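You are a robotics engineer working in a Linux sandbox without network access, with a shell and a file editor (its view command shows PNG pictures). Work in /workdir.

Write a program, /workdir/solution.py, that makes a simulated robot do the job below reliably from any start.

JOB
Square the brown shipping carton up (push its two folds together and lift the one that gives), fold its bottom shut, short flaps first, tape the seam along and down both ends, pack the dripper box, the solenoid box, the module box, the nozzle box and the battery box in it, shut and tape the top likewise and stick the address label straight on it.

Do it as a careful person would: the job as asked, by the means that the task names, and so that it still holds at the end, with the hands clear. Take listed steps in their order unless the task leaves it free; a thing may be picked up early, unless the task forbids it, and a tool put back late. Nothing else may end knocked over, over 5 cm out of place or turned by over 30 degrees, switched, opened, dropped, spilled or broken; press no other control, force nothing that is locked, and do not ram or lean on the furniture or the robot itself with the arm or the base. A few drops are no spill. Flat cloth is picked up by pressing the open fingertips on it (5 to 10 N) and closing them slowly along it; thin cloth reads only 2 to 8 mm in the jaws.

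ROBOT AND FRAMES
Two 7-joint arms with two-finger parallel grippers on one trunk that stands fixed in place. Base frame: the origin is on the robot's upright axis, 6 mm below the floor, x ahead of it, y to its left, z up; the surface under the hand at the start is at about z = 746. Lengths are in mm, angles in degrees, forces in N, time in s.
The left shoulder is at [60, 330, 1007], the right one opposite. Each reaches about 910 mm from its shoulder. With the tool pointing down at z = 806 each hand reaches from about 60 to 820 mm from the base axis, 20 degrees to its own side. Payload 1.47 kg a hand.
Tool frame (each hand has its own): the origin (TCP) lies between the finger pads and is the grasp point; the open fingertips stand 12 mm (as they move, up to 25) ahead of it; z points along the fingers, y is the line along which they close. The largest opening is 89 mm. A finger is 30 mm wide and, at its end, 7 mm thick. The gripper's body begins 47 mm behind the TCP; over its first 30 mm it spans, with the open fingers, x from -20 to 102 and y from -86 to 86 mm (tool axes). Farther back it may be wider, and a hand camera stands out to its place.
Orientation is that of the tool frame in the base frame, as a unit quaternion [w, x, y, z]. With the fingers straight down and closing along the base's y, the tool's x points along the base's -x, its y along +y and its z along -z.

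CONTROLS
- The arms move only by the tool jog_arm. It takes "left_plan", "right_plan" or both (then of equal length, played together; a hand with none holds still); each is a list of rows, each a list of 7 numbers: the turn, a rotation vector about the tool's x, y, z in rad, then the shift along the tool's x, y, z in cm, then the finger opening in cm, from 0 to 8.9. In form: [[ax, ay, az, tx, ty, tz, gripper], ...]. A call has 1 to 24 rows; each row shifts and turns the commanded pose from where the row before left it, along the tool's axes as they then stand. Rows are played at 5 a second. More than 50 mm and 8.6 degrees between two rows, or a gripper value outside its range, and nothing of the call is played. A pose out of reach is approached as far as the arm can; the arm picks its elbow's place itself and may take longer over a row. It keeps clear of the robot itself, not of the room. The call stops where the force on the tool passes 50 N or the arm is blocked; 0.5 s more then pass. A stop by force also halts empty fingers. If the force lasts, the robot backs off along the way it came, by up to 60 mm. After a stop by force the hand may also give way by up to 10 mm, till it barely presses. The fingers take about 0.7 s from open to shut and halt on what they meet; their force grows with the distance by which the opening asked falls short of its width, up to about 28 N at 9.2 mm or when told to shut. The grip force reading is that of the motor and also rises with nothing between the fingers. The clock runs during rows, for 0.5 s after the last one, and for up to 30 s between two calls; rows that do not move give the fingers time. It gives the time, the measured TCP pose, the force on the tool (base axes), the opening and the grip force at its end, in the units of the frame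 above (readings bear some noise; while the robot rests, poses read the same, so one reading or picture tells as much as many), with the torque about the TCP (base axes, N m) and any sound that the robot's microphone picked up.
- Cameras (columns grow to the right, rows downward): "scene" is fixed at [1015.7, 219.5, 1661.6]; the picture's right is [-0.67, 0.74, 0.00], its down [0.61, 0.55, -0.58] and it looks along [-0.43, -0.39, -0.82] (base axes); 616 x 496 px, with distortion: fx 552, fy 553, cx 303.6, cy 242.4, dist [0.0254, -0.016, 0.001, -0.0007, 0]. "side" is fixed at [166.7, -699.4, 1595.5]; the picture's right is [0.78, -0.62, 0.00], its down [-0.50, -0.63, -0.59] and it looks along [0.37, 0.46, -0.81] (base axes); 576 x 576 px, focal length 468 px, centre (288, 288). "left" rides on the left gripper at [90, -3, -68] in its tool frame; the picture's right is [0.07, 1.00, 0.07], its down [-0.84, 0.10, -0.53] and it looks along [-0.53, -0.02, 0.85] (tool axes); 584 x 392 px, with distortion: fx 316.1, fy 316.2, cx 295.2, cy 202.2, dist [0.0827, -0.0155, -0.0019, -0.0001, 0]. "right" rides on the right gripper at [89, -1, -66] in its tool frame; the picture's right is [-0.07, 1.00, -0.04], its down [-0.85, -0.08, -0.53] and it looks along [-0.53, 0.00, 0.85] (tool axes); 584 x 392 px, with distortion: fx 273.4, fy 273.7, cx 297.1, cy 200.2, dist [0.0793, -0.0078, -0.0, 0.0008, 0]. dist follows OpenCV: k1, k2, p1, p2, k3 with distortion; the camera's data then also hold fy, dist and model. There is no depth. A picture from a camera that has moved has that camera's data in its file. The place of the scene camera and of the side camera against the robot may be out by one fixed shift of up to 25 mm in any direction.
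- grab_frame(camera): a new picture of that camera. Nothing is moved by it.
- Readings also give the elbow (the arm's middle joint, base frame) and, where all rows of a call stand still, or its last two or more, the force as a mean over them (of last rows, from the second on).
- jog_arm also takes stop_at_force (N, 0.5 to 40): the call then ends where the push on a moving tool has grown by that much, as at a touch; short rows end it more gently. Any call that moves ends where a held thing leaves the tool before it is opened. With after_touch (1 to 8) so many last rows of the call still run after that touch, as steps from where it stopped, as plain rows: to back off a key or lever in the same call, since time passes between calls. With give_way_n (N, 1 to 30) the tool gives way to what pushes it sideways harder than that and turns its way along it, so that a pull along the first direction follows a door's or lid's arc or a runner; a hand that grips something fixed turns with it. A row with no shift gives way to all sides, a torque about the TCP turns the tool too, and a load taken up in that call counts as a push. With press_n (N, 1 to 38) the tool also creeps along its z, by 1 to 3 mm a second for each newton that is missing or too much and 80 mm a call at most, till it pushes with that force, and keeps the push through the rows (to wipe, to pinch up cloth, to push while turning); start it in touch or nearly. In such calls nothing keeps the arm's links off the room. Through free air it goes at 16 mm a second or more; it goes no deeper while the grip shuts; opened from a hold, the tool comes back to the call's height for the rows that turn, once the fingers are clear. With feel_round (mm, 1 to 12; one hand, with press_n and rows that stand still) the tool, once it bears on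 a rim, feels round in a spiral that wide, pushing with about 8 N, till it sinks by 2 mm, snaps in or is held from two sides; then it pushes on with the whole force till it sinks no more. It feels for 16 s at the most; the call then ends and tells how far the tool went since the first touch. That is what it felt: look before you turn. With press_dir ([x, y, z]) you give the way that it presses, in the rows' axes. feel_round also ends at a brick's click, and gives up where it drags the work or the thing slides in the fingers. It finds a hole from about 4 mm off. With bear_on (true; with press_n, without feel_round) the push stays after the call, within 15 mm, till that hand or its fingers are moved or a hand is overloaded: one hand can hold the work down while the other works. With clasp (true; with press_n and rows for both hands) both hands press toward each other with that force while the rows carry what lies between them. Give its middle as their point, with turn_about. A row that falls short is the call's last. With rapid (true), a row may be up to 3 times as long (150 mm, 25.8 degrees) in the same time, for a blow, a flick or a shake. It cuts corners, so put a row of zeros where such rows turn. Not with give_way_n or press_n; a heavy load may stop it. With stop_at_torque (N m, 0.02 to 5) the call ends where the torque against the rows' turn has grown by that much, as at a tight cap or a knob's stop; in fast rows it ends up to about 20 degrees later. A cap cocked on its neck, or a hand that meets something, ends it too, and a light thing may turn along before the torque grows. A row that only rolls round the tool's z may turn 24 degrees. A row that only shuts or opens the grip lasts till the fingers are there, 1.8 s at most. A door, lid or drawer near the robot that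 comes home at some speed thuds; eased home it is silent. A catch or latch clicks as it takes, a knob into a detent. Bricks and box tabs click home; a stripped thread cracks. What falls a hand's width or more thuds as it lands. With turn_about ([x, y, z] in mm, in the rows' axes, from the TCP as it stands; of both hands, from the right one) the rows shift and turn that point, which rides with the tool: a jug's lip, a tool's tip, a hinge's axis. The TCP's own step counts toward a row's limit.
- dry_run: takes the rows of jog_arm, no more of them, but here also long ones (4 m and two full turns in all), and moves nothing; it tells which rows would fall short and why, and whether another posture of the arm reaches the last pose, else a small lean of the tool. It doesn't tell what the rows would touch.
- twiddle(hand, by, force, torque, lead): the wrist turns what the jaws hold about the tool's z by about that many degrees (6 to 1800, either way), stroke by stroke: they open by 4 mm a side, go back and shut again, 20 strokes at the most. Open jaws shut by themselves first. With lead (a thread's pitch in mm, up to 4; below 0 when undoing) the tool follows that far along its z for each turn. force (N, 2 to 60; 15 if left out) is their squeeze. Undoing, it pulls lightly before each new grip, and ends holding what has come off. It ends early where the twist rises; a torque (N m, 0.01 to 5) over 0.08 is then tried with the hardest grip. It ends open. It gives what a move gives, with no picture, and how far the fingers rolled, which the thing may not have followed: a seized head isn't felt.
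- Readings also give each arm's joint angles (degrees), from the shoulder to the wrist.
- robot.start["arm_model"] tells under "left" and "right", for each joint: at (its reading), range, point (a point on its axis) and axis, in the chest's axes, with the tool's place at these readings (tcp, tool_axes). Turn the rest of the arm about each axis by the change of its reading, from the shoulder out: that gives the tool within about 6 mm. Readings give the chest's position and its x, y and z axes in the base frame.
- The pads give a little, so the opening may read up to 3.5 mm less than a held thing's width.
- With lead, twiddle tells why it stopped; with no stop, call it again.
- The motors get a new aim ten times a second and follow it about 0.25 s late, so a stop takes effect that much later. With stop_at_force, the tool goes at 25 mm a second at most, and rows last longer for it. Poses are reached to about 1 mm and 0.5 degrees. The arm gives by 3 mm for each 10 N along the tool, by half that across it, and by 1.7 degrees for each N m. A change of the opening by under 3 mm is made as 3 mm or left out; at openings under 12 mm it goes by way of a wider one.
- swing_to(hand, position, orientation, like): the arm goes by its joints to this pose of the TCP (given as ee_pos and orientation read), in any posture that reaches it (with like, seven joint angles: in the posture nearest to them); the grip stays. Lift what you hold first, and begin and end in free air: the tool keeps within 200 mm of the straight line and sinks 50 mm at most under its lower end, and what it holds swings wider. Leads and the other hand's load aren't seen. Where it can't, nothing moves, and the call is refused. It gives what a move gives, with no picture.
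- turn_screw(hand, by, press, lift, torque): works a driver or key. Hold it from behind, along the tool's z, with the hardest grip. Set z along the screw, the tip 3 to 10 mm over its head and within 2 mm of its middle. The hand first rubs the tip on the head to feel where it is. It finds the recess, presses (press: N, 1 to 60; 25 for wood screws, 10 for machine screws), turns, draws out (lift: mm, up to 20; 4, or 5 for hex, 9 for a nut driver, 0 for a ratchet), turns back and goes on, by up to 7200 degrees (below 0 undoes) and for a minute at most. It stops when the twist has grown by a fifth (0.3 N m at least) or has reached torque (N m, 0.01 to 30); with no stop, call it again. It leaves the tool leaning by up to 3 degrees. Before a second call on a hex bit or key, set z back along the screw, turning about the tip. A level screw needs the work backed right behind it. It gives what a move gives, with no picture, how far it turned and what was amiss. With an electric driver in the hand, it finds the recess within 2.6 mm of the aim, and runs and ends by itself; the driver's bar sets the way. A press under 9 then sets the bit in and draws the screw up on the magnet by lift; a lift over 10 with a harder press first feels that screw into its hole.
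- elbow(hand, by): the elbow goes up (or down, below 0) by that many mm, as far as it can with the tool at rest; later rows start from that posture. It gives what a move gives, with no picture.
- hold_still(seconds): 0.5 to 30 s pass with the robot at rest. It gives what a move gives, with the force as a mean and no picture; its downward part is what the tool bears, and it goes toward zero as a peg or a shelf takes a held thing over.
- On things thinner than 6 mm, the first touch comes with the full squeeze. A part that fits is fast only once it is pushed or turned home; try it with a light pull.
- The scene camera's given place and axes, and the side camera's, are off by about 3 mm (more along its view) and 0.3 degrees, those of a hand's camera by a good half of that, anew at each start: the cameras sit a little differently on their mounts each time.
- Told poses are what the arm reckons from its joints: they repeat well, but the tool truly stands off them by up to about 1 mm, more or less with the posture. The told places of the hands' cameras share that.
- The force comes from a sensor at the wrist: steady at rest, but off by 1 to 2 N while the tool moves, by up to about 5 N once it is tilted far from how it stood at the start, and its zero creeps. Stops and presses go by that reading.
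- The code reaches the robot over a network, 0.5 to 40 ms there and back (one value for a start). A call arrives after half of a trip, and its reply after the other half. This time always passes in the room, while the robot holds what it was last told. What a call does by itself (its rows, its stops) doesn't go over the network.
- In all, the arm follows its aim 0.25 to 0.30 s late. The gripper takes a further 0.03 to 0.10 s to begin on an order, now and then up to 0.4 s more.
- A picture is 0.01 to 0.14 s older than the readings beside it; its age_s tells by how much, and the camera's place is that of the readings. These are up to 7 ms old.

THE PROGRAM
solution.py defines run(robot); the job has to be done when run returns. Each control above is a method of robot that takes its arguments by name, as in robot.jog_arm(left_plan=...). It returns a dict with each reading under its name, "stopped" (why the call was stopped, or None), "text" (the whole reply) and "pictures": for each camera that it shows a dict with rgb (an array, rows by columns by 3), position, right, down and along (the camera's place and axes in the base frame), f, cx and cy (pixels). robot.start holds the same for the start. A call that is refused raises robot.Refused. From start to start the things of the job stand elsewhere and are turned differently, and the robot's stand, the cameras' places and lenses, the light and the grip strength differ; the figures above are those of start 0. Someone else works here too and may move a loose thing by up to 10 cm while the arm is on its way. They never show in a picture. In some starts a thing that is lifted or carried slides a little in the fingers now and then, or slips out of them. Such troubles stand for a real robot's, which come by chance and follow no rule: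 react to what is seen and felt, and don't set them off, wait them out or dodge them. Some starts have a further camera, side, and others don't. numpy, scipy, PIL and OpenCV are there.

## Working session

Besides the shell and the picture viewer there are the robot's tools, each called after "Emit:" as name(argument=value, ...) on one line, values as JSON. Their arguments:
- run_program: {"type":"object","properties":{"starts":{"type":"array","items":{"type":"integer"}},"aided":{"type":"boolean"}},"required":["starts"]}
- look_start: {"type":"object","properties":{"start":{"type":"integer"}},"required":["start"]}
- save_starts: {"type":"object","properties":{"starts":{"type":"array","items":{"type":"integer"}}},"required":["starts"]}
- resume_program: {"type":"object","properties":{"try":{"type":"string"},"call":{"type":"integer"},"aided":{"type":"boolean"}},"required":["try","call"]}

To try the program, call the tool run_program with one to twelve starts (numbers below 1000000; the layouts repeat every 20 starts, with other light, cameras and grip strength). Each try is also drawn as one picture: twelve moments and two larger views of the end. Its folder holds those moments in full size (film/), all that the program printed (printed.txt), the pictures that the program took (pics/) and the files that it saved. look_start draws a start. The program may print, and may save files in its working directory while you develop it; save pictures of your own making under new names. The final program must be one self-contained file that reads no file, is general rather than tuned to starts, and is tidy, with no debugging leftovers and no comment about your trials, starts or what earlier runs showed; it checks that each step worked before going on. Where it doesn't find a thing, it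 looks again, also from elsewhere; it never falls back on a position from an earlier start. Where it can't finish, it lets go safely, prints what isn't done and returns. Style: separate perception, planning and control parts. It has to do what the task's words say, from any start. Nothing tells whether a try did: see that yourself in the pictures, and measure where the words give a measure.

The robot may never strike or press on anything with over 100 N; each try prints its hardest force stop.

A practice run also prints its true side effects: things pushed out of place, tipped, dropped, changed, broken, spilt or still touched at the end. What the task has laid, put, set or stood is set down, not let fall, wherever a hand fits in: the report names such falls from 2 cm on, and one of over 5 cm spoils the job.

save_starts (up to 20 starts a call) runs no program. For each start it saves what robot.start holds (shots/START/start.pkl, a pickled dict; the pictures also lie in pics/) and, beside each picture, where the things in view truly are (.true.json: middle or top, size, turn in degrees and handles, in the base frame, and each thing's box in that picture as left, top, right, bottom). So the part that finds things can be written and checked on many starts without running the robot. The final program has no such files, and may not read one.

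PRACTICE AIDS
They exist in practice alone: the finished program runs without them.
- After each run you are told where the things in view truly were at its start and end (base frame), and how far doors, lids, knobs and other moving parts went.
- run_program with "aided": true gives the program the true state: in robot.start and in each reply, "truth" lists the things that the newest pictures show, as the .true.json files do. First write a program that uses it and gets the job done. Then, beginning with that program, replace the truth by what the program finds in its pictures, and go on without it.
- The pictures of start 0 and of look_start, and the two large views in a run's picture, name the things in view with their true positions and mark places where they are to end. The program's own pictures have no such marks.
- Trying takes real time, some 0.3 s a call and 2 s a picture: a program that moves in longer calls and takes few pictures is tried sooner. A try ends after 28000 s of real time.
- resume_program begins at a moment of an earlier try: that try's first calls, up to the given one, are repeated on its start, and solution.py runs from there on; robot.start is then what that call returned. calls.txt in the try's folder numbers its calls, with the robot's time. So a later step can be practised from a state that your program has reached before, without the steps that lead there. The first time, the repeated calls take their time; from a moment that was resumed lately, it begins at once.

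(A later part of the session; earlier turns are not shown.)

```bash
cd /workdir && cat parts/45_scene.py parts/50_control.py
```

```text
NEAR_CARTON = ("carton", "bench")
NEAR_LABEL = ("label", "feeder", "bench")
NEAR_THINGS = (*NEAR_CARTON, "gun", "feeder", "label", *BOX_SIZES)
FLIPS = [{LEFT: left, RIGHT: right} for left in (1, -1) for right in (1, -1)]


def least(margins):
    """The least of some margins; they are worked out only as long as none rules the matter out."""
    result = np.inf
    for margin in margins:
        result = min(result, margin)
        if result <= 0:
            break
    return result


def first_good(rated, enough=16):
    """Of some pairs of a margin and a choice, the first with enough margin, or else the one with the most."""
    best = 0, None
    for pair in rated:
        best = max(best, pair, key=score_of)
        if best[0] >= enough:
            break
    return best


def chosen(rated, wanted, enough=14):
    margin, choice = first_good(rated, enough)
    if margin <= 0:
        raise Failed(f"there is no {wanted}")
    return choice


class Scene:
    """What is known about the things on the bench, and the choices of places and grips that follow from it."""

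    def __init__(self, planner):
        self.planner, self.obstacles = planner, planner.obstacles
        self.level = self.bench = self.carton = None
        self.packed = {}

    def things(self, *left_out):
        """The blocks of what stands on and around the bench."""
        shapes = {"gun": gun_blocks, "label": label_blocks}
        return [part for name, block in self.obstacles.items() if name not in ("bench", "mast", *left_out)
                for part in (shapes[name](block) if name in shapes else [block])]

    def carton_bulk(self, carton, shut=False):
        height = carton.centre[2] - self.level
        width, top = (STANDING, SIDE + 2) if abs(height - LYING) < 10 else (SIDE + 4, LID if shut else STANDING)
        return spanning((-END - 4, END + 4), (-width, width), (-height, top), carton.centre, carton.R)

    def note_carton(self, carton, shut=False):
        self.carton, self.obstacles["carton"] = carton, self.carton_bulk(carton, shut)

    def in_carton(self, box):
        return self.obstacles["carton"].distance(box.centre) < -5

    def margin(self, stages):
        """How safely both hands could play some stages. Fingers may pass the small things closely."""
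        paths = whole(stages)
        gap = 3 * (hand_gap(paths[LEFT] + paths[RIGHT], self.things("carton")) - 1)
        return least(itertools.chain([gap], (self.planner.margin(hand, paths[hand], NEAR_THINGS) for hand in paths)))

    def safest(self, variants):
        return first_good((self.margin(stages), stages) for stages in variants)

    # ---- the carton ----

    def squaring(self, flat):
        """The margin for squaring the carton where it lies, with the stages and the tube that comes of them."""
        goals, offsets = list(itertools.islice(self.work_places(STANDING), 2)), fold_offsets(flat, self.things("carton"))

        def rated():
            for slide in (130, 80):
                tube = carton_at(flat.at(slide + 30 + END - flat.half[0], 0, 0), self.level + LYING, flat.yaw)
                if abs(wrap(flat.yaw + 85)) < 42 and room_at(tube.centre, self.bench, [flat])[1] > 105:
                    margin, stages = self.safest(squaring_stages(flat, slide, flips, offsets) for flips in FLIPS)
                    if margin > 0:
                        yield min(margin, first_good(self.tipping(tube, goal, 90) for goal in goals)[0]), (stages, tube)

        return first_good(rated(), 10)

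    def dragging(self, flat):
        """Stages that slide the flat carton to where it can be squared, or at least turn it toward that, and the place."""
        points = np.vstack([thing.points(15) for thing in self.things("carton", "wall", "back")])
        points = points[points[:, 2] < self.level + 30]
        wanted, off = np.minimum(flat.distance(points) - 4, 2), wrap(flat.yaw + 85)

        def flat_at(place):
            return placed(place, flat.centre[2], place[2] - 85, FLAT_HALF)

        def suits(place):
            return (room_at(flat_at(place).centre, self.bench, [flat])[1] > 125
                    and all((carton.distance(points) > wanted).all() for carton in dragged(flat, flat_at(place))[:0:-1]))

        def rated():
            shifts = np.arange(-120, 121, 20)
            places = itertools.product(flat.centre[0] + shifts, flat.centre[1] + shifts, off + np.arange(-70, 71, 10))
            for goal in map(flat_at, spread_out(places, vec(490, -150, 0), vec(45, 45, 18), suits, 24)):
                margin = self.squaring(goal)[0] if abs(off) < 105 else 14
                if margin > 0:
                    ease, stages = self.safest(dragging_stages(flat, goal, flips) for flips in FLIPS)
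                    yield min(margin, ease), (stages, goal)

        return chosen(rated(), "room to square the carton")

    def tipping(self, start, goal, turn):
        return self.safest(tipping_variants(start, goal, self.level, turn))

    def taping(self, carton):
        """The margin that holding and taping leave the arms at a place of the carton, and the right arm's bulk."""
        gone = dict.fromkeys(BOX_SIZES if carton.centre[2] - self.level < LYING else ())
        planner = self.planner.supposing({RIGHT: gun_balls(gun_as_held())}, gun=None, carton=carton, **gone)
        return planner.pairing(Flaps(carton).left_path(), TapeRun(carton, gun_as_held()).path(),
                               planner.arms[RIGHT].rest, (*NEAR_CARTON, LEFT, RIGHT))

    def work_places(self, height):
        """Free places for the erect carton, from the one that suits two arms best on."""
        things, ring = self.things("carton"), Block(np.zeros(3), np.eye(3), vec(END + 12, STANDING, 0)).points(25)

        def suits(place):
            carton = carton_at(place, self.level + 20, place[2])
            return (room_at(carton.corners(), self.bench, things[:1])[1].min() > 15
                    and room_at(carton.centre + ring @ carton.R.T, self.bench, things)[0].min() > 12)

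        places = itertools.product(range(390, 631, 15), range(-360, 1, 15), range(-100, -54, 5))
        return (carton_at(place, self.level + height, place[2])
                for place in spread_out(places, vec(480, -165, -80), vec(45, 45, 9), suits, 40))

    def standing_place(self):
        """Where to stand the tube, so that both arms can shut and tape its bottom."""
        def margins(carton):
            yield self.tipping(self.carton, carton, 90)[0]
            yield self.taping(carton)[0]

        return chosen(((least(margins(carton)), carton) for carton in self.work_places(STANDING)), "place to work on the carton")

    def turning(self):
        """Where to lay the carton and then to set it upright for all the rest of the job, and which way to tip it."""
        def margins(lying, upright, turn):
            yield self.tipping(lying, upright, turn)[0]
            yield self.tipping(self.carton, lying, turn)[0]
            later = self.planner.supposing(carton=upright, **dict.fromkeys(BOX_SIZES))
            yield first_good((later.margin(LEFT, [grasp], NEAR_LABEL), grasp) for grasp in label_grasps(self.obstacles["label"]))[0]
            yield self.taping(upright)[0]

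        plans = ((carton_at(upright.centre, self.level + LYING, upright.yaw), upright, turn)
                 for upright in self.work_places(UPRIGHT) for turn in (-90, 90))
        return chosen(((least(margins(*plan)), plan) for plan in plans), "room to turn the carton over")

    # ---- the boxes ----

    def setting(self, hand, held):
        """The margin with which a hand can set a held box into the carton, and its path."""
        return first_good(((min(suiting, self.planner.margin(hand, path, NEAR_CARTON)), path)
                           for suiting, path in Packing(self.carton, self.packed).paths(held)), 12)

    def packing_holds(self, box):
        """Margins, each with a hand, its lean and its offset, with which a box can be set into the carton."""
        holds = itertools.product(((0, 1), (12, -1), (0, 0), (-10, 0), (20, -1), (22, 0)), OTHER)
        return [(self.setting(hand, box.relative_to(box_grasp(box, 0, *hold)))[0], hand, hold) for hold, hand in holds]

    def packing_grips(self, name, box, holds):
        """Margins, each with a hand and its grip, for taking a box from where it lies into the carton."""
        for margin, hand, hold in holds:
            for grasp in with_room([box_grasp(box, turn, *hold) for turn in (0, 180) if margin > 0], self.things(name)):
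                yield min(margin, self.planner.margin(hand, from_above(grasp), NEAR_THINGS)), (hand, grasp)

    def relay(self, name, box, holds):
        """A hand, its grip and its last pose, to move an awkward box to where it can be taken for packing."""
        grasps = [box_grasp(box, turn, lean, offset) for lean in (0, 25, 45, 60) for turn in (0, 180, 90, 270) for offset in (0, -1, 1)]
        grips = [(hand, grasp) for grasp in with_room(grasps, self.things(name)) for hand in OTHER
                 if self.planner.margin(hand, from_above(grasp), NEAR_THINGS) > 4]
        spots = free_spots(self.bench, self.things(name), self.carton.at(-250, -40, 0), 62)

        def rated():
            for spot in spread_out(spots, spots[0], 80, lambda _: True, 8) if grips and len(spots) else ():
                for turn in (0, 45, -45, 90, -90):
                    goal = placed(spot, box.centre[2], box.yaw + turn, box.half)
                    ease = first_good(self.packing_grips(name, goal, holds), 10)[0]
                    for hand, grasp in grips if ease > 3 else ():
                        pose = box.relative_to(grasp).carrier(goal.centre, goal.R, grasp.g)
                        if hand_gap([pose], self.things(name)) > 5:
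                            yield min(ease, self.planner.margin(hand, from_above(pose), NEAR_THINGS)), (hand, grasp, pose)

        return chosen(rated(), f"way to get hold of the {name} box", 8)
# ======================================================================================
# CONTROL
# ======================================================================================

class NoWay(Failed):
    """An arm cannot get to where it is wanted."""


Load = namedtuple("Load", "name source grasp")
Load.__doc__ = "A thing in a hand: its block as it lay, and the pose and width with which it was gripped."


class Hands:
    """Moves the two hands by poses in the base frame and keeps their readings."""

    # ahead of the base, to its left, and over the shoulder
    PARKING = {LEFT: ((410, 330, 90), (410, 230, 90), (380, 330, 330), (380, 250, 450)),
               RIGHT: ((410, -450, 90), (410, -300, 90), (280, -660, 90))}

    def __init__(self, robot):
        self.robot = robot
        self.reading = robot.start
        self.planner = MotionPlanner(robot.start)
        self.aim = {hand: opened(self.pose(hand), WIDE) for hand in OTHER}
        self.loads = {}

    def call(self, control, **arguments):
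        reply = getattr(self.robot, control)(**arguments)
        if "left_ee_pos" in reply:
            self.reading = reply
        return reply

    def pose(self, hand):
        w, x, y, z = self.reading[hand + "_orientation"]
        return Pose(vec(*self.reading[hand + "_ee_pos"]), Rotation.from_quat([x, y, z, w]).as_matrix(), self.width(hand))

    def width(self, hand):
        return float(self.reading[hand + "_width"])

    def force(self, hand):
        return vec(*self.reading[hand + "_wrist_force"])

    def torque(self, hand):
        return vec(*self.reading[hand + "_torque"])

    def joints(self, hand):
        return vec(*self.reading[hand + "_joint angles"])

    def bulk(self, hand, path=None):
        """The room that an arm takes up now, or will take up on a path."""
        q = self.joints(hand)[None]
        if path is None:
            return self.planner.bulk(hand, q, self.width(hand))
        return self.planner.bulk(hand, self.planner.arms[hand].follow(q, self.planner.rows(path))[0][0], path[-1].g)

    def view(self, picture):
        """A picture, with the parts marked that show the robot itself."""
        view = View(picture)
        for hand in OTHER:
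            pose, (centres, radii, _) = self.pose(hand), self.bulk(hand)
            view.cover(block.carried_by(pose) for block in hand_blocks(pose.g))
            view.cover(Block(centres[0, i], view.axes.T, vec(1, 1, 0.5) * radii[i]) for i in range(len(Arm.ARM_RADII)))
        return view

    def look(self, camera):
        return self.view(self.call("grab_frame", camera=camera)["pictures"][camera])

    def wait(self, seconds):
        self.call("hold_still", seconds=float(seconds))

    def resync(self, hand):
        self.aim[hand] = opened(self.pose(hand), self.aim[hand].g)

    @staticmethod
    def row(start, goal):
        twist = Rotation.from_matrix(start.R.T @ goal.R).as_rotvec()
        return [*twist.tolist(), *(start.R.T @ (goal.p - start.p) / 10).tolist(), float(goal.g) / 10]

    def load(self, hand, name, balls):
        """Note that a hand has gripped one of the obstacles; balls in the tool's frame cover it from now on."""
        self.loads[hand] = Load(name, self.planner.obstacles.pop(name), opened(self.aim[hand], self.width(hand)))
        self.planner.loads[hand] = balls

    def unload(self, hand):
        """Note that what a hand held now lies under it."""
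        name, source, grasp = self.loads.pop(hand)
        now = source.relative_to(grasp).carried_by(self.pose(hand))
        self.planner.obstacles[name] = Block(at_height(now.centre, source.centre[2]), rot(Z, now.yaw - source.yaw) @ source.R, source.half)
        self.planner.loads[hand] = None

    def check(self, trouble):
        """Raise what has gone wrong in a move. Fingers that only pressed on a thing may report it lost, which is harmless."""
        lost = "left the tool" in trouble
        for hand, load in list(self.loads.items()):
            if lost and f"({OTHER[hand]} hand)" not in trouble or self.width(hand) < load.grasp.g - 3:
                self.unload(hand)
                raise Failed(f"the {load.name} has slipped out of the fingers")
        if trouble and not lost:
            raise Failed(trouble)

    def move(self, paths, step=40.0, touch=None):
        """Play paths, given by hand, at `step` mm a row. With `touch`, stop at that force and tell so.

        A hand that carries a load keeps its grip, whatever opening the poses have.
        """
        paths = {hand: [path] if isinstance(path, Pose) else path for hand, path in paths.items()}
        for hand in paths.keys() & self.loads.keys():
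            paths[hand] = [opened(pose, self.aim[hand].g) for pose in paths[hand]]
        rows = densify(self.aim, paths, step, 8)
        options = {} if touch is None else {"stop_at_force": float(touch)}
        count = len(next(iter(rows.values())))
        size = math.ceil(count / math.ceil(count / 24))
        for first in range(0, count, size):
            part = {hand: [self.aim[hand]] + rows[hand][first:first + size] for hand in paths}
            plans = {hand + "_plan": list(map(self.row, poses, poses[1:])) for hand, poses in part.items()}
            reply = self.call("jog_arm", **plans, **options)
            self.aim.update({hand: poses[-1] for hand, poses in part.items()})
            trouble = reply["stopped"] or next((key for key in reply if "out of reach" in key or "leant on" in key), "")
            aims = dict(self.aim)
            for hand in OTHER if trouble else ():
                self.resync(hand)
            if touch and ("as much as was asked" in trouble or "force on the tool" in trouble):
                return True
            self.check(trouble)
            if trouble:
                played = first + int(re.search(r"row (\d+)", trouble)[1]) - 1
                return self.move({**aims, **{hand: rows[hand][played:] for hand in paths}}, step, touch)
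        return False

    def play(self, *stages):
        """Play stages one after the other, and tell whether a touch ended them."""
        return any(self.move(stage.paths, step=stage.step, touch=stage.touch) for stage in stages)

    def bear(self, hand, direction, force, unloaded, travel):
        """Creep till a hand pushes with a force. Unlike a stop at a touch, this keeps the other hand's push."""
        gone = 0.0
        for _ in range(16):
            missing = force - (unloaded - self.force(hand)) @ direction
            if abs(missing) < 0.2 * force:
                return
            step = 3.0 if missing > 0.85 * force else float(np.clip(missing / 1.8, -4, 4))
            gone += step
            if gone > travel:
                break
            self.shift(hand, direction * step)
        raise Failed(f"the {hand} hand finds nothing firm to press on")

    def shift(self, hand, by, **options):
        return self.move({hand: shifted(self.aim[hand], by)}, **options)

    def grip(self, hand, opening):
        self.move({hand: [opened(self.aim[hand], opening)] * 2})
        return self.width(hand)

    def grip_gently(self, hand, width):
        """Close on a thing of about this width with some 12 N; tells whether it is there."""
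        asked = width - 2
        while self.grip(hand, asked) > width - 9:
            if self.width(hand) - asked > 4:
                return self.width(hand) < width + 7
            asked = self.width(hand) - 5.5
        return False

    def settle(self, hand, pose):
        """In free air, take out what the hand stands off a pose."""
        actual = self.pose(hand)
        if norm(actual.p - pose.p) > 1.3 or angle_between(actual.R, pose.R) > 0.6 or self.aim[hand].g != pose.g:
            self.resync(hand)
            self.move({hand: pose})

    def swing(self, hand, goal):
        """Go to a posture by the joints, in stretches short enough to be foreseen; tells whether it got there."""
        start = self.joints(hand)
        length = np.abs((goal - start) * (1, 1, 1, 1, 0.7, 0.7, 0.4)).max()
        if length < 32:
            place, turn = self.planner.arms[hand].forward(goal)[:2]
            x, y, z, w = Rotation.from_matrix(turn).as_quat().tolist()
            with contextlib.suppress(self.robot.Refused):
                reply = self.call("swing_to", hand=hand, position=place.tolist(), orientation=[w, x, y, z], like=goal.tolist())
                self.resync(hand)
                self.check(reply["stopped"] or "")
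                if not reply["stopped"]:
                    return np.abs(self.joints(hand) - goal).max() < 15
        return length > 10 and self.swing(hand, (start + goal) / 2) and self.swing(hand, goal)

    def approach(self, hand, paths, touched=(), beside=None):
        """Bring a hand through free air to the start of one of some paths, in a posture that suits all of it.

        `beside` is where the other arm will be meanwhile, if not where it is. Returns the path's index.
        """
        planner, other = self.planner, self.bulk(OTHER[hand])
        beside = beside or other
        for index, path in enumerate(paths):
            way = planner.straight_way(hand, self.joints(hand), self.aim[hand], path, other, beside, touched)
            if way:
                self.move({hand: way}, step=45)
                self.settle(hand, path[0])
                return index
        for index, path in enumerate(paths):
            for trail in planner.best_trails(hand, path, self.joints(hand), beside, touched)[0][:4]:
                way = planner.joint_way(hand, self.joints(hand), trail[0], self.width(hand), other)
                if way and all(self.swing(hand, posture) for posture in way):
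                    self.settle(hand, path[0])
                    return index
        raise NoWay(f"the {hand} arm finds no clear way")

    def park(self, hand, beside=None):
        """Take a hand out of the other's way, up and to its own side."""
        here, level = self.aim[hand], Z * self.planner.arms[hand].shoulder
        turns = sorted((frame(X * lean - Z, heading(yaw)) for lean in (0, 0.5, 2) for yaw in range(0, 360, 45)),
                       key=lambda R: angle_between(R, here.R))
        self.approach(hand, [[Pose(level + spot, R, here.g)] for spot in self.PARKING[hand] for R in turns[:8]], (), beside)

    def reach(self, hand, paths, touched=()):
        """Like `approach`, but the other hand is idle and makes way if it has to."""
        try:
            return self.approach(hand, paths, touched)
        except NoWay:
            bulks = (self.planner.expected_bulk(hand, path, self.joints(hand), touched) for path in paths)
            self.park(OTHER[hand], next(filter(None, bulks), None))
            return self.approach(hand, paths, touched)

    def withdraw(self, hand, height):
        """Raise a hand straight up to a height, or as far as it gets."""
        self.resync(hand)
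        with contextlib.suppress(Failed):
            self.shift(hand, Z * max(height - self.aim[hand].p[2], 1), step=20)

    def approach_both(self, paths, touched=()):
        """Bring both hands to the starts of paths that they are to play together."""
        touched = (*touched, LEFT, RIGHT)
        for first, clear_away in ((LEFT, False), (RIGHT, False), (LEFT, True), (RIGHT, True)):
            second = OTHER[first]
            expected = self.planner.expected_bulk(second, paths[second], self.joints(second), touched)
            if expected is None:
                break
            try:
                if clear_away:
                    self.park(second)
                self.approach(first, [paths[first]], touched, expected)
                self.approach(second, [paths[second]], touched, self.bulk(first, paths[first]))
                return
            except NoWay:
                continue
        raise NoWay("the arms find no clear way")
```

```bash
cd /workdir && cat parts/55_lookout.py parts_dev/dev.py parts_dev/main.py
```

```text
BENCH_UNDER_SHOULDERS = 267     # a first guess, good to some cm; the height is then felt
WALL_GAP = 58                   # from the bench's left end to the wall
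SURVEY_SPOTS = ((RIGHT, 510, -530), (RIGHT, 480, -180), (LEFT, 470, 190))
FURTHER_SPOTS = ((LEFT, 370, 170), (LEFT, 640, 100), (RIGHT, 640, -350), (RIGHT, 400, -620), (LEFT, 480, 320))


class Lookout:
    """Takes the hands' cameras to the things, and keeps the scene up to date."""

    def __init__(self, hands, scene):
        self.hands, self.scene = hands, scene

    def picture(self, hand, target, reach, slant=0.0, bias=np.zeros(3)):
        """A picture of a point from above, slanting away from the shoulder at least as much as asked."""
        away = unit(at_height(target - self.hands.planner.arms[hand].shoulder, 0))
        self.hands.approach(hand, [[pose] for more in (0, 0.25, 0.6)
                                   for pose in viewing_poses(target, reach, away * (slant + more) + bias - Z, self.hands.aim[hand])])
        return self.hands.look(hand)

    def pictures(self, hand, target, reach, slant=0.0, bias=np.zeros(3)):
        """One picture of a point, then further ones from elsewhere for as long as they are wanted."""
        for farther, aside in ((0, 0 * X), (60, 0.3 * Y), (60, -0.3 * Y), (130, 0.25 * X)):
            with contextlib.suppress(NoWay):
                yield self.picture(hand, target, reach + farther, slant, bias + aside)

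    def overviews(self, spots):
        for hand, x, y in spots:
            with contextlib.suppress(NoWay):
                yield self.picture(hand, vec(x, y, self.scene.level), 470, bias=X * (x - 390) / 650)

    # ---- the whole bench ----

    def note_all(self, views):
        """Find all things in some views; returns the names of those that are not to be seen."""
        scene, level = self.scene, self.scene.level
        bench = scene.bench = find_bench(views, level)
        label, gun = find_label(views, bench), find_gun(views, level)
        found = {"carton": find_flat_carton(views, level), "gun": gun, "leaflet": find_leaflet(views, bench),
                 "label": label, "feeder": label and feeder_under(label),
                 **{name: find_box(views, name, level, [gun] if gun else []) for name in BOX_SIZES}}
        scene.obstacles.update({name: block for name, block in found.items() if block},
                               bench=bench._replace(half=bench.half + (10, 300, 0)),
                               back=spanning((bench.half[0], 3000), (-3000, 3000), (0, 3000), bench.centre, bench.R))
        return [name for name, block in found.items() if not block]

    def feel_level(self, views):
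        """The height of the bench, by a touch on a bare spot of it."""
        hands = self.hands
        for spot in free_spots(self.scene.bench, self.scene.things(), vec(500, -100, 0), 45)[:120:4]:
            hand, patch = LEFT if spot[1] > 0 else RIGHT, Block(spot, np.eye(3), vec(30, 30, 0)).points(6)
            if norm(spot - hands.planner.arms[hand].shoulder) > 720 or share(views, "wood", patch) < 0.97:
                continue
            poses = [tip_pose(spot, R) for R in upright_turns(hands.aim[hand])]
            try:
                pose = poses[hands.approach(hand, [from_above(pose, 120) for pose in poses], ("bench",))]
            except NoWay:
                continue
            hands.move({hand: shifted(pose, Z * 35)})
            touched = hands.move({hand: shifted(pose, -Z * 35)}, step=2, touch=3)
            level = hands.pose(hand).p[2] - tip_reach(0)
            hands.shift(hand, Z * 120)
            if touched:
                return level
        raise Failed("the height of the bench cannot be felt")

    def survey(self):
        hands, scene = self.hands, self.scene
        level = scene.level = hands.planner.arms[LEFT].shoulder[2] - BENCH_UNDER_SHOULDERS
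        views = [hands.look(hand) for hand in OTHER]
        end = bench_edge(views, level, np.arange(56, 125.), np.arange(250, 1000, 4.))
        scene.obstacles.update(wall=spanning((end.distance + WALL_GAP, 3000), (-3000, 3000), (0, 3000), R=rot(Z, end.yaw)),
                               bench=spanning((0, 3000), (-3000, 3000), (0, level + 110)),
                               back=spanning((620, 3000), (-3000, 3000), (0, level + 300)))
        views += self.overviews(SURVEY_SPOTS)
        self.note_all(views)
        scene.level = self.feel_level(views)
        further = self.overviews(FURTHER_SPOTS)
        while (missing := self.note_all(views)) and (view := next(further, None)):
            views.append(view)
        if set(missing) - {"leaflet"}:
            raise Failed("not to be seen: " + ", ".join(missing))

    # ---- single things ----

    def locate(self, name, find, free_hands, reach=320):
        """Look closely at a thing where it was last seen; if it is gone, look around for it."""
        def close_look(target):
            hand = min(free_hands, key=lambda hand: norm(target - self.hands.planner.arms[hand].shoulder) + 150 * OUTWARD[hand])
            return next(filter(None, map(find, self.pictures(hand, target, reach))), None)

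        target = self.scene.obstacles[name].centre
        spots = [spot for spot in SURVEY_SPOTS[::-1] + FURTHER_SPOTS if spot[0] in free_hands]
        thing = close_look(target) or next(filter(None, map(find, self.overviews(spots))), None)
        if not thing:
            raise Failed(f"the {name} is not to be seen")
        if norm(thing.centre - target) > 70:
            thing = close_look(thing.centre) or thing
        self.scene.obstacles[name] = thing
        return thing

    def flat_carton(self):
        return self.locate("carton", lambda view: find_flat_carton([view], self.scene.level), [RIGHT], 430)

    def gun(self):
        return self.locate("gun", lambda view: find_gun([view], self.scene.level), [RIGHT], 340)

    def label(self):
        label = self.locate("label", lambda view: find_label([view], self.scene.bench), [LEFT], 280)
        self.scene.obstacles["feeder"] = feeder_under(label)
        return label

    def box(self, name):
        def find(view):
            view.cover([self.scene.obstacles["carton"]])
            return find_box([view], name, self.scene.level, [self.scene.obstacles["gun"]])

        return self.locate(name, find, list(OTHER))

    def carton(self, hand, state):
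        """Find the erect carton anew; returns the picture and the angle by which the walls are askew."""
        scene, bulk = self.scene, self.scene.obstacles["carton"]
        if state == "tube":
            views = self.pictures(hand, bulk.at(-40, 0, bulk.half[2]), 340, bias=bulk.R[:, 0] * 0.65)
        else:
            views = self.pictures(hand, bulk.at(0, 0, bulk.half[2]), 300, 0.22)
        for view in views:
            if found := fit_carton(view, state, scene.carton):
                scene.note_carton(found[0], state in ("shut", "taped"))
                return view, found[1]
        raise Failed(f"the carton is not to be seen as it should be now ({state})")

    def packed(self, hand, names):
        """Look into the carton and note where some boxes lie in it."""
        scene, names = self.scene, list(names)
        first = self.carton(hand, "open")[0]
        floor = scene.carton.centre[2] + Packing.FLOOR
        for view in itertools.chain([first], self.pictures(hand, scene.carton.centre, 400)):
            for name in list(names):
                box = find_box([view], name, floor, [scene.obstacles["gun"]])
                if box and scene.in_carton(box):
                    scene.packed[name] = box
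                    names.remove(name)
            if not names:
                return
        raise Failed(f"the {names[0]} box is not to be seen in the carton")

    def tape_holds(self):
        """Whether the flaps stay shut, with tape along the seam and down both ends."""
        view = self.carton(LEFT, "taped")[0]
        carton = self.scene.carton
        u, n = carton.R[:, 0], carton.R[:, 1]
        checks = [shows_tape(view, (carton.at(-100, 0, LID), carton.at(100, 0, LID)), n)]
        for hand, side in OUTWARD.items():
            tab = carton.at(side * END, 0, LID - 20), carton.at(side * END, 0, LID - 36)
            with contextlib.suppress(NoWay):
                checks.append(shows_tape(self.picture(hand, tab[0], 260, bias=-side * u * 0.7), tab, n))
        return all(checks)

import pickle, glob, time, os, sys, traceback
np.set_printoptions(precision=1, suppress=True, linewidth=200)
_Hands = Hands; MOCK = 'mock' in sys.argv[0]
def _short(n): return n.replace('brown shipping carton ', '').replace('brown shipping ', '')
def _enc(o):
    if isinstance(o, tuple) and hasattr(o, '_fields'): return ('__nt', type(o).__name__, [_enc(x) for x in o])
    if isinstance(o, dict): return {k: _enc(v) for k, v in o.items()}
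    if isinstance(o, list): return [_enc(v) for v in o]
    if isinstance(o, tuple): return tuple(_enc(v) for v in o)
    if type(o).__name__ in globals() and hasattr(o, '__dict__') and not isinstance(o, type): return ('__ob', type(o).__name__, _enc(o.__dict__))
    return o
def _dec(o):
    if isinstance(o, tuple) and len(o) == 3 and isinstance(o[0], str) and o[0] == '__nt': return globals()[o[1]](*[_dec(x) for x in o[2]])
    if isinstance(o, tuple) and len(o) == 3 and isinstance(o[0], str) and o[0] == '__ob':
        x = object.__new__(globals()[o[1]]); x.__dict__.update(_dec(o[2])); return x
    if isinstance(o, dict): return {k: _dec(v) for k, v in o.items()}
    if isinstance(o, list): return [_dec(v) for v in o]
    if isinstance(o, tuple): return tuple(_dec(v) for v in o)
    return o
def _who():
    f = sys._getframe(2); last = ''
    while f and type(f.f_locals.get('self', f.f_locals.get('s'))).__name__ not in ('Job', 'Lookout'): last = f.f_code.co_name; f = f.f_back
    return f'{f.f_code.co_name}.{last}' if f else last
class Hands(_Hands):
    verbose = False
    def __init__(s, robot):
        s.T = {}; s.n = 0; s.S = {}; s.seen = []; s.t0 = time.time(); s.robot = robot; s.reading = robot.start; s.job = None; s.jobstate = None
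        s.trace = open('trace.txt', 'w'); s.stf = open('st2.pkl', 'wb')
        if robot.start.get('clock', 1) == 0 and 'arm_model' in robot.start:
            _Hands.__init__(s, robot); s.start0 = {k: robot.start[k] for k in ('arm_model', 'chest position')}
        else:
            name, n = RESUME; rec = None
            while rec is None:
                f = open(f'/workdir/runs/{name}/st2.pkl', 'rb'); parent = pickle.load(f)
                try:
                    while True:
                        x = pickle.load(f)
                        if x[0] == n: rec = x[1]
                except EOFError: pass
                if rec is None: name = parent[0]
            s.n = n; s.aim, s.T, s.S, s.start0, ob, lo, s.reading, s.jobstate = _dec(rec)
            s.planner = MotionPlanner(s.start0); s.planner.obstacles = ob; s.planner.loads = lo; s.loads = s.S.get('loads', {})
        pickle.dump(RESUME, s.stf)
        s.note(robot.start)
    def save(s):
        s.S['loads'] = s.loads
        js = None if s.job is None else [{k: v for k, v in o.__dict__.items() if k not in ('hands', 'planner', 'obstacles', 'scene', 'lookout')} for o in (s.job, s.job.scene)]
        pickle.dump((s.n, _enc((s.aim, s.T, s.S, s.start0, s.planner.obstacles, s.planner.loads, {k: v for k, v in s.reading.items() if k not in ('pictures', 'truth', 'text', 'arm_model')}, js))), s.stf); s.stf.flush()
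    def note(s, r):
        for t in r.get('truth', []): s.T[_short(t['name'])] = t
        s.seen = [_short(t['name']) for t in r.get('truth', [])]
    def call(s, control, **a):
        s.save()
        try: r = _Hands.call(s, control, **a)
        except s.robot.Refused as e:
            s.n += 1; print(f'#{s.n} REFUSED', control, str(e)[:200]); raise
        s.n += 1; s.note(r)
        if control == 'grab_frame':
            tag = [f.name for f in traceback.extract_stack() if f.filename.endswith('solution.py')]
            if not MOCK: pickle.dump((r['pictures'][a['camera']], _enc({h: s.pose(h) for h in OTHER}), r.get('truth'), np.packbits(s.view(r['pictures'][a['camera']]).free > .5), tag), open(f"p{s.n:04d}_{a['camera']}.pkl", 'wb'))
            print(f'#{s.n} pic', a['camera'], file=s.trace, flush=True)
        elif 'left_ee_pos' in r:
            extra = {k: v for k, v in r.items() if not (k.startswith(('left_', 'right_', 'chest', 'stopped in')) or 'joints allow' in k or 'so far' in k or k in ('text', 'clock', 'truth', 'pictures', 'arm_model')) and v is not None}
            if 'as much as was asked' in str(extra.get('stopped')): extra['stopped'] = 'touch'
            hs = [h for h in OTHER if h + '_plan' in a or a.get('hand') == h]
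            print(f"#{s.n} t{r['clock']:.0f} {control[:5]} {_who()}", s.state(hs), extra or '', file=s.trace, flush=True)
            if extra and extra != {'stopped': 'touch'} and set(str(extra.get('heard', 'x')).split(', ')) != {'rip'} and control != 'hold_still' and not all('mean' in k for k in extra): print(f'#{s.n}', str(extra)[:250])
            if control == 'swing_to':
                e = np.abs(s.joints(a['hand']) - a['like']).max()
                if e > 14: print(f'#{s.n} swing posture off by {e:.0f}')
        return r
    def state(s, hs):
        return ' '.join(f"| {h[0]} {s.pose(h).p} F{s.force(h)} w{s.width(h)}" for h in hs)
    def say(s, tag, *hs): print(f'#{s.n} {tag}', s.state(hs))
    def ct(s, tag='', only=''):
        c = s.T.get('carton', {})
        print(f'#{s.n} {tag}  carton', c.get('centre'), c.get('yaw'), c.get('tilt'), ' '.join(f"{''.join(w[0] for w in n.split())}={s.T[n]['now']:.0f}" for n in sorted(s.seen) if 'now' in s.T[n] and (abs(s.T[n]['now']) > 1.5) and n not in ('back wall',)))
    def cframe(s):
        s.look('scene'); s.look('side')
        l, r, f = [vec(*s.T[n]['centre']) for n in ('left wall', 'right wall', 'carton')]
        c = (l + r) / 2; u = unit(r - l); n = unit(c - f - u * ((c - f) @ u)); s.ct()
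        return c, u, n
def run(robot):
    b = Hands(robot)
    try: main(b)
    except Exception: print('EXC', ' > '.join(f'{f.name}:{f.lineno}' for f in traceback.extract_tb(sys.exc_info()[2])[2:]), repr(sys.exc_info()[1])[:300])
    b.save(); print(f'#{b.n} end, real {time.time() - b.t0:.0f}s cpu {time.process_time():.0f}s')
def handgap(b):
    (c,r),(d,s)=b.bulk(LEFT),b.bulk(RIGHT)
    return round((np.linalg.norm(c[0][:,None]-d[0],axis=-1)-r[:,None]-s).min())
def why(P,hand,path,touched=(),other=None,top=2):
    arm=P.arms[hand]; st=arm.postures(path[0],np.zeros(7)); rows=P.rows(path)
    if not len(st): print('why: first pose unreachable',path[0].p); return
    sc,tr=P.rate(hand,st,rows,other,touched)
    for i in np.argsort(-sc)[:top]:
        q=tr[i]; c,r=arm.balls(q,rows[-1].g,P.loads[hand]); o={}
        for n,bl in P.obstacles.items():
            k=11 if n in touched else None; g=bl.distance(c[:,:k])-r[:k]
            if g.min()<15: o[n]=(round(g.min()),)+tuple(int(x) for x in np.unravel_index(g.argmin(),g.shape))
        if other is not None:
            g=np.linalg.norm(c[:,:,None,None]-other[0],axis=-1)-r[:,None,None]-other[1]
            if OTHER[hand] in touched: g[:,11:,:,11:]=999
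            o['other']=(round(g.min()),)+tuple(int(x) for x in np.unravel_index(g.argmin(),g.shape))
        sl=np.minimum(q-arm.limits[:,0],arm.limits[:,1]-q); err=np.linalg.norm(arm.forward(q)[0]-[x.p for x in rows],axis=1)
        print('why',hand,round(sc[i]),q[0].round(),'self',round(arm.self_clearance(c,r).min()),o,'slack',round(sl.min()),'J',sl.min(0).argmin()+1,'jump',round(np.abs(np.diff(q,axis=0)).max(initial=0)),'bend',round(q[:,3].min()),'lost',int((err>3).argmax()),'/',len(rows))
_ap=_Hands.approach
def _approach(s,hand,paths,touched=(),beside=None):
    try: return _ap(s,hand,paths,touched,beside)
    except NoWay as e:
        if sys._getframe(1).f_code.co_name == 'reach' and sys.exc_info()[1].__context__ is None: raise
        print(f'#{s.n} NOWAY',hand,sys._getframe(1).f_code.co_name,sys._getframe(2).f_code.co_name,len(paths),'now',s.joints(hand).round(),s.planner.clearance(hand,s.joints(hand),s.width(hand),s.bulk(OTHER[hand])).round())
        if paths: why(s.planner,hand,paths[0],touched,beside or s.bulk(OTHER[hand]),1)
        raise
Hands.approach=_approach
_ab=_Hands.approach_both
def _approach_both(s,paths,touched=()):
    try: return _ab(s,paths,touched)
    except NoWay:
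        for h in paths: why(s.planner,h,paths[h],touched,None,1)
        raise
Hands.approach_both=_approach_both
def start_job(b):
    j = Job(b); j.done = []
    if b.jobstate: j.__dict__.update(b.jobstate[0]); j.scene.__dict__.update(b.jobstate[1])
    b.job = j; return j
def main(b):
    j = start_job(b)
    for name, step in j.steps():
        if name in j.done: continue
        try: step()
        except Failed:
            print('EXC', ' > '.join(f'{f.name}:{f.lineno}' for f in traceback.extract_tb(sys.exc_info()[2])[1:]), repr(sys.exc_info()[1])[:300], f'#{b.n}')
            if not MOCK: j.let_go()
            return
        j.done.append(name); print(f"== #{b.n} cpu{time.process_time():.0f} {name}" if MOCK else f"#{b.n} {name.replace(' the', '')[:10]};", end='\n' if MOCK else ' ')
        if UNTIL and UNTIL in name: return
    j.clear_hands()
_chosen = chosen
def chosen(rated, wanted, enough=14):
    t = time.process_time(); m, c = first_good(rated, enough); bl = [x for x in ([c] if isinstance(c, Block) else c or []) if isinstance(x, Block)]
    if m < enough or bl or 'hold' in wanted: print('  chose', wanted[:14], round(m), bl and (bl[-1].centre[:2].round().tolist(), round(bl[-1].yaw)), f'{time.process_time() - t:.0f}s')
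    return _chosen([(m, c)], wanted)
_fc = fit_carton
def fit_carton(view, state, guess):
    r = _fc(view, state, guess); d = r and ((r[0].centre - guess.centre) @ guess.R)[:2]
    if not r or min(fit_carton.q) < .75 or norm(d) > 4 or abs(r[1]) > 2: print('  fit', state, np.round(fit_carton.q, 2).tolist(), d, r and np.array([r[0].yaw - guess.yaw, r[1]]))
    return r
_fg = fit_held_gun
def fit_held_gun(view, gun):
    r = _fg(view, gun); print('  held', r and (r.at(*GUN_ROLLER) - gun.at(*GUN_ROLLER)) @ gun.R); return r
_bl = box_lies_at
def box_lies_at(view, name, box):
    r = _bl(view, name, box); q = box_lies_at.r
    if not r or norm(q[1]) > 4: print('  close', name, round(q[0]), q[1][:2], round(q[2]))
    return r
_un = Hands.unload; _ld = Hands.load
def _inhand(s, hand, name):
    t = s.T.get({'gun': 'red tape gun', 'label': 'address label'}.get(name, name + ' box'))
    return t and name in BOX_SIZES and [(vec(*t['centre']) - s.pose(hand).p) @ s.pose(hand).R]
def _load(s, hand, name, balls): _ld(s, hand, name, balls); s.S['in'] = _inhand(s, hand, name)
def _unload(s, hand):
    a, c = s.S.get('in'), _inhand(s, hand, s.loads[hand].name)
    if a and c and norm(a[0] - c[0]) > 3 and not MOCK: print(f'  #{s.n} slid', c[0] - a[0])
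    _un(s, hand)
Hands.load, Hands.unload = _load, _unload
```

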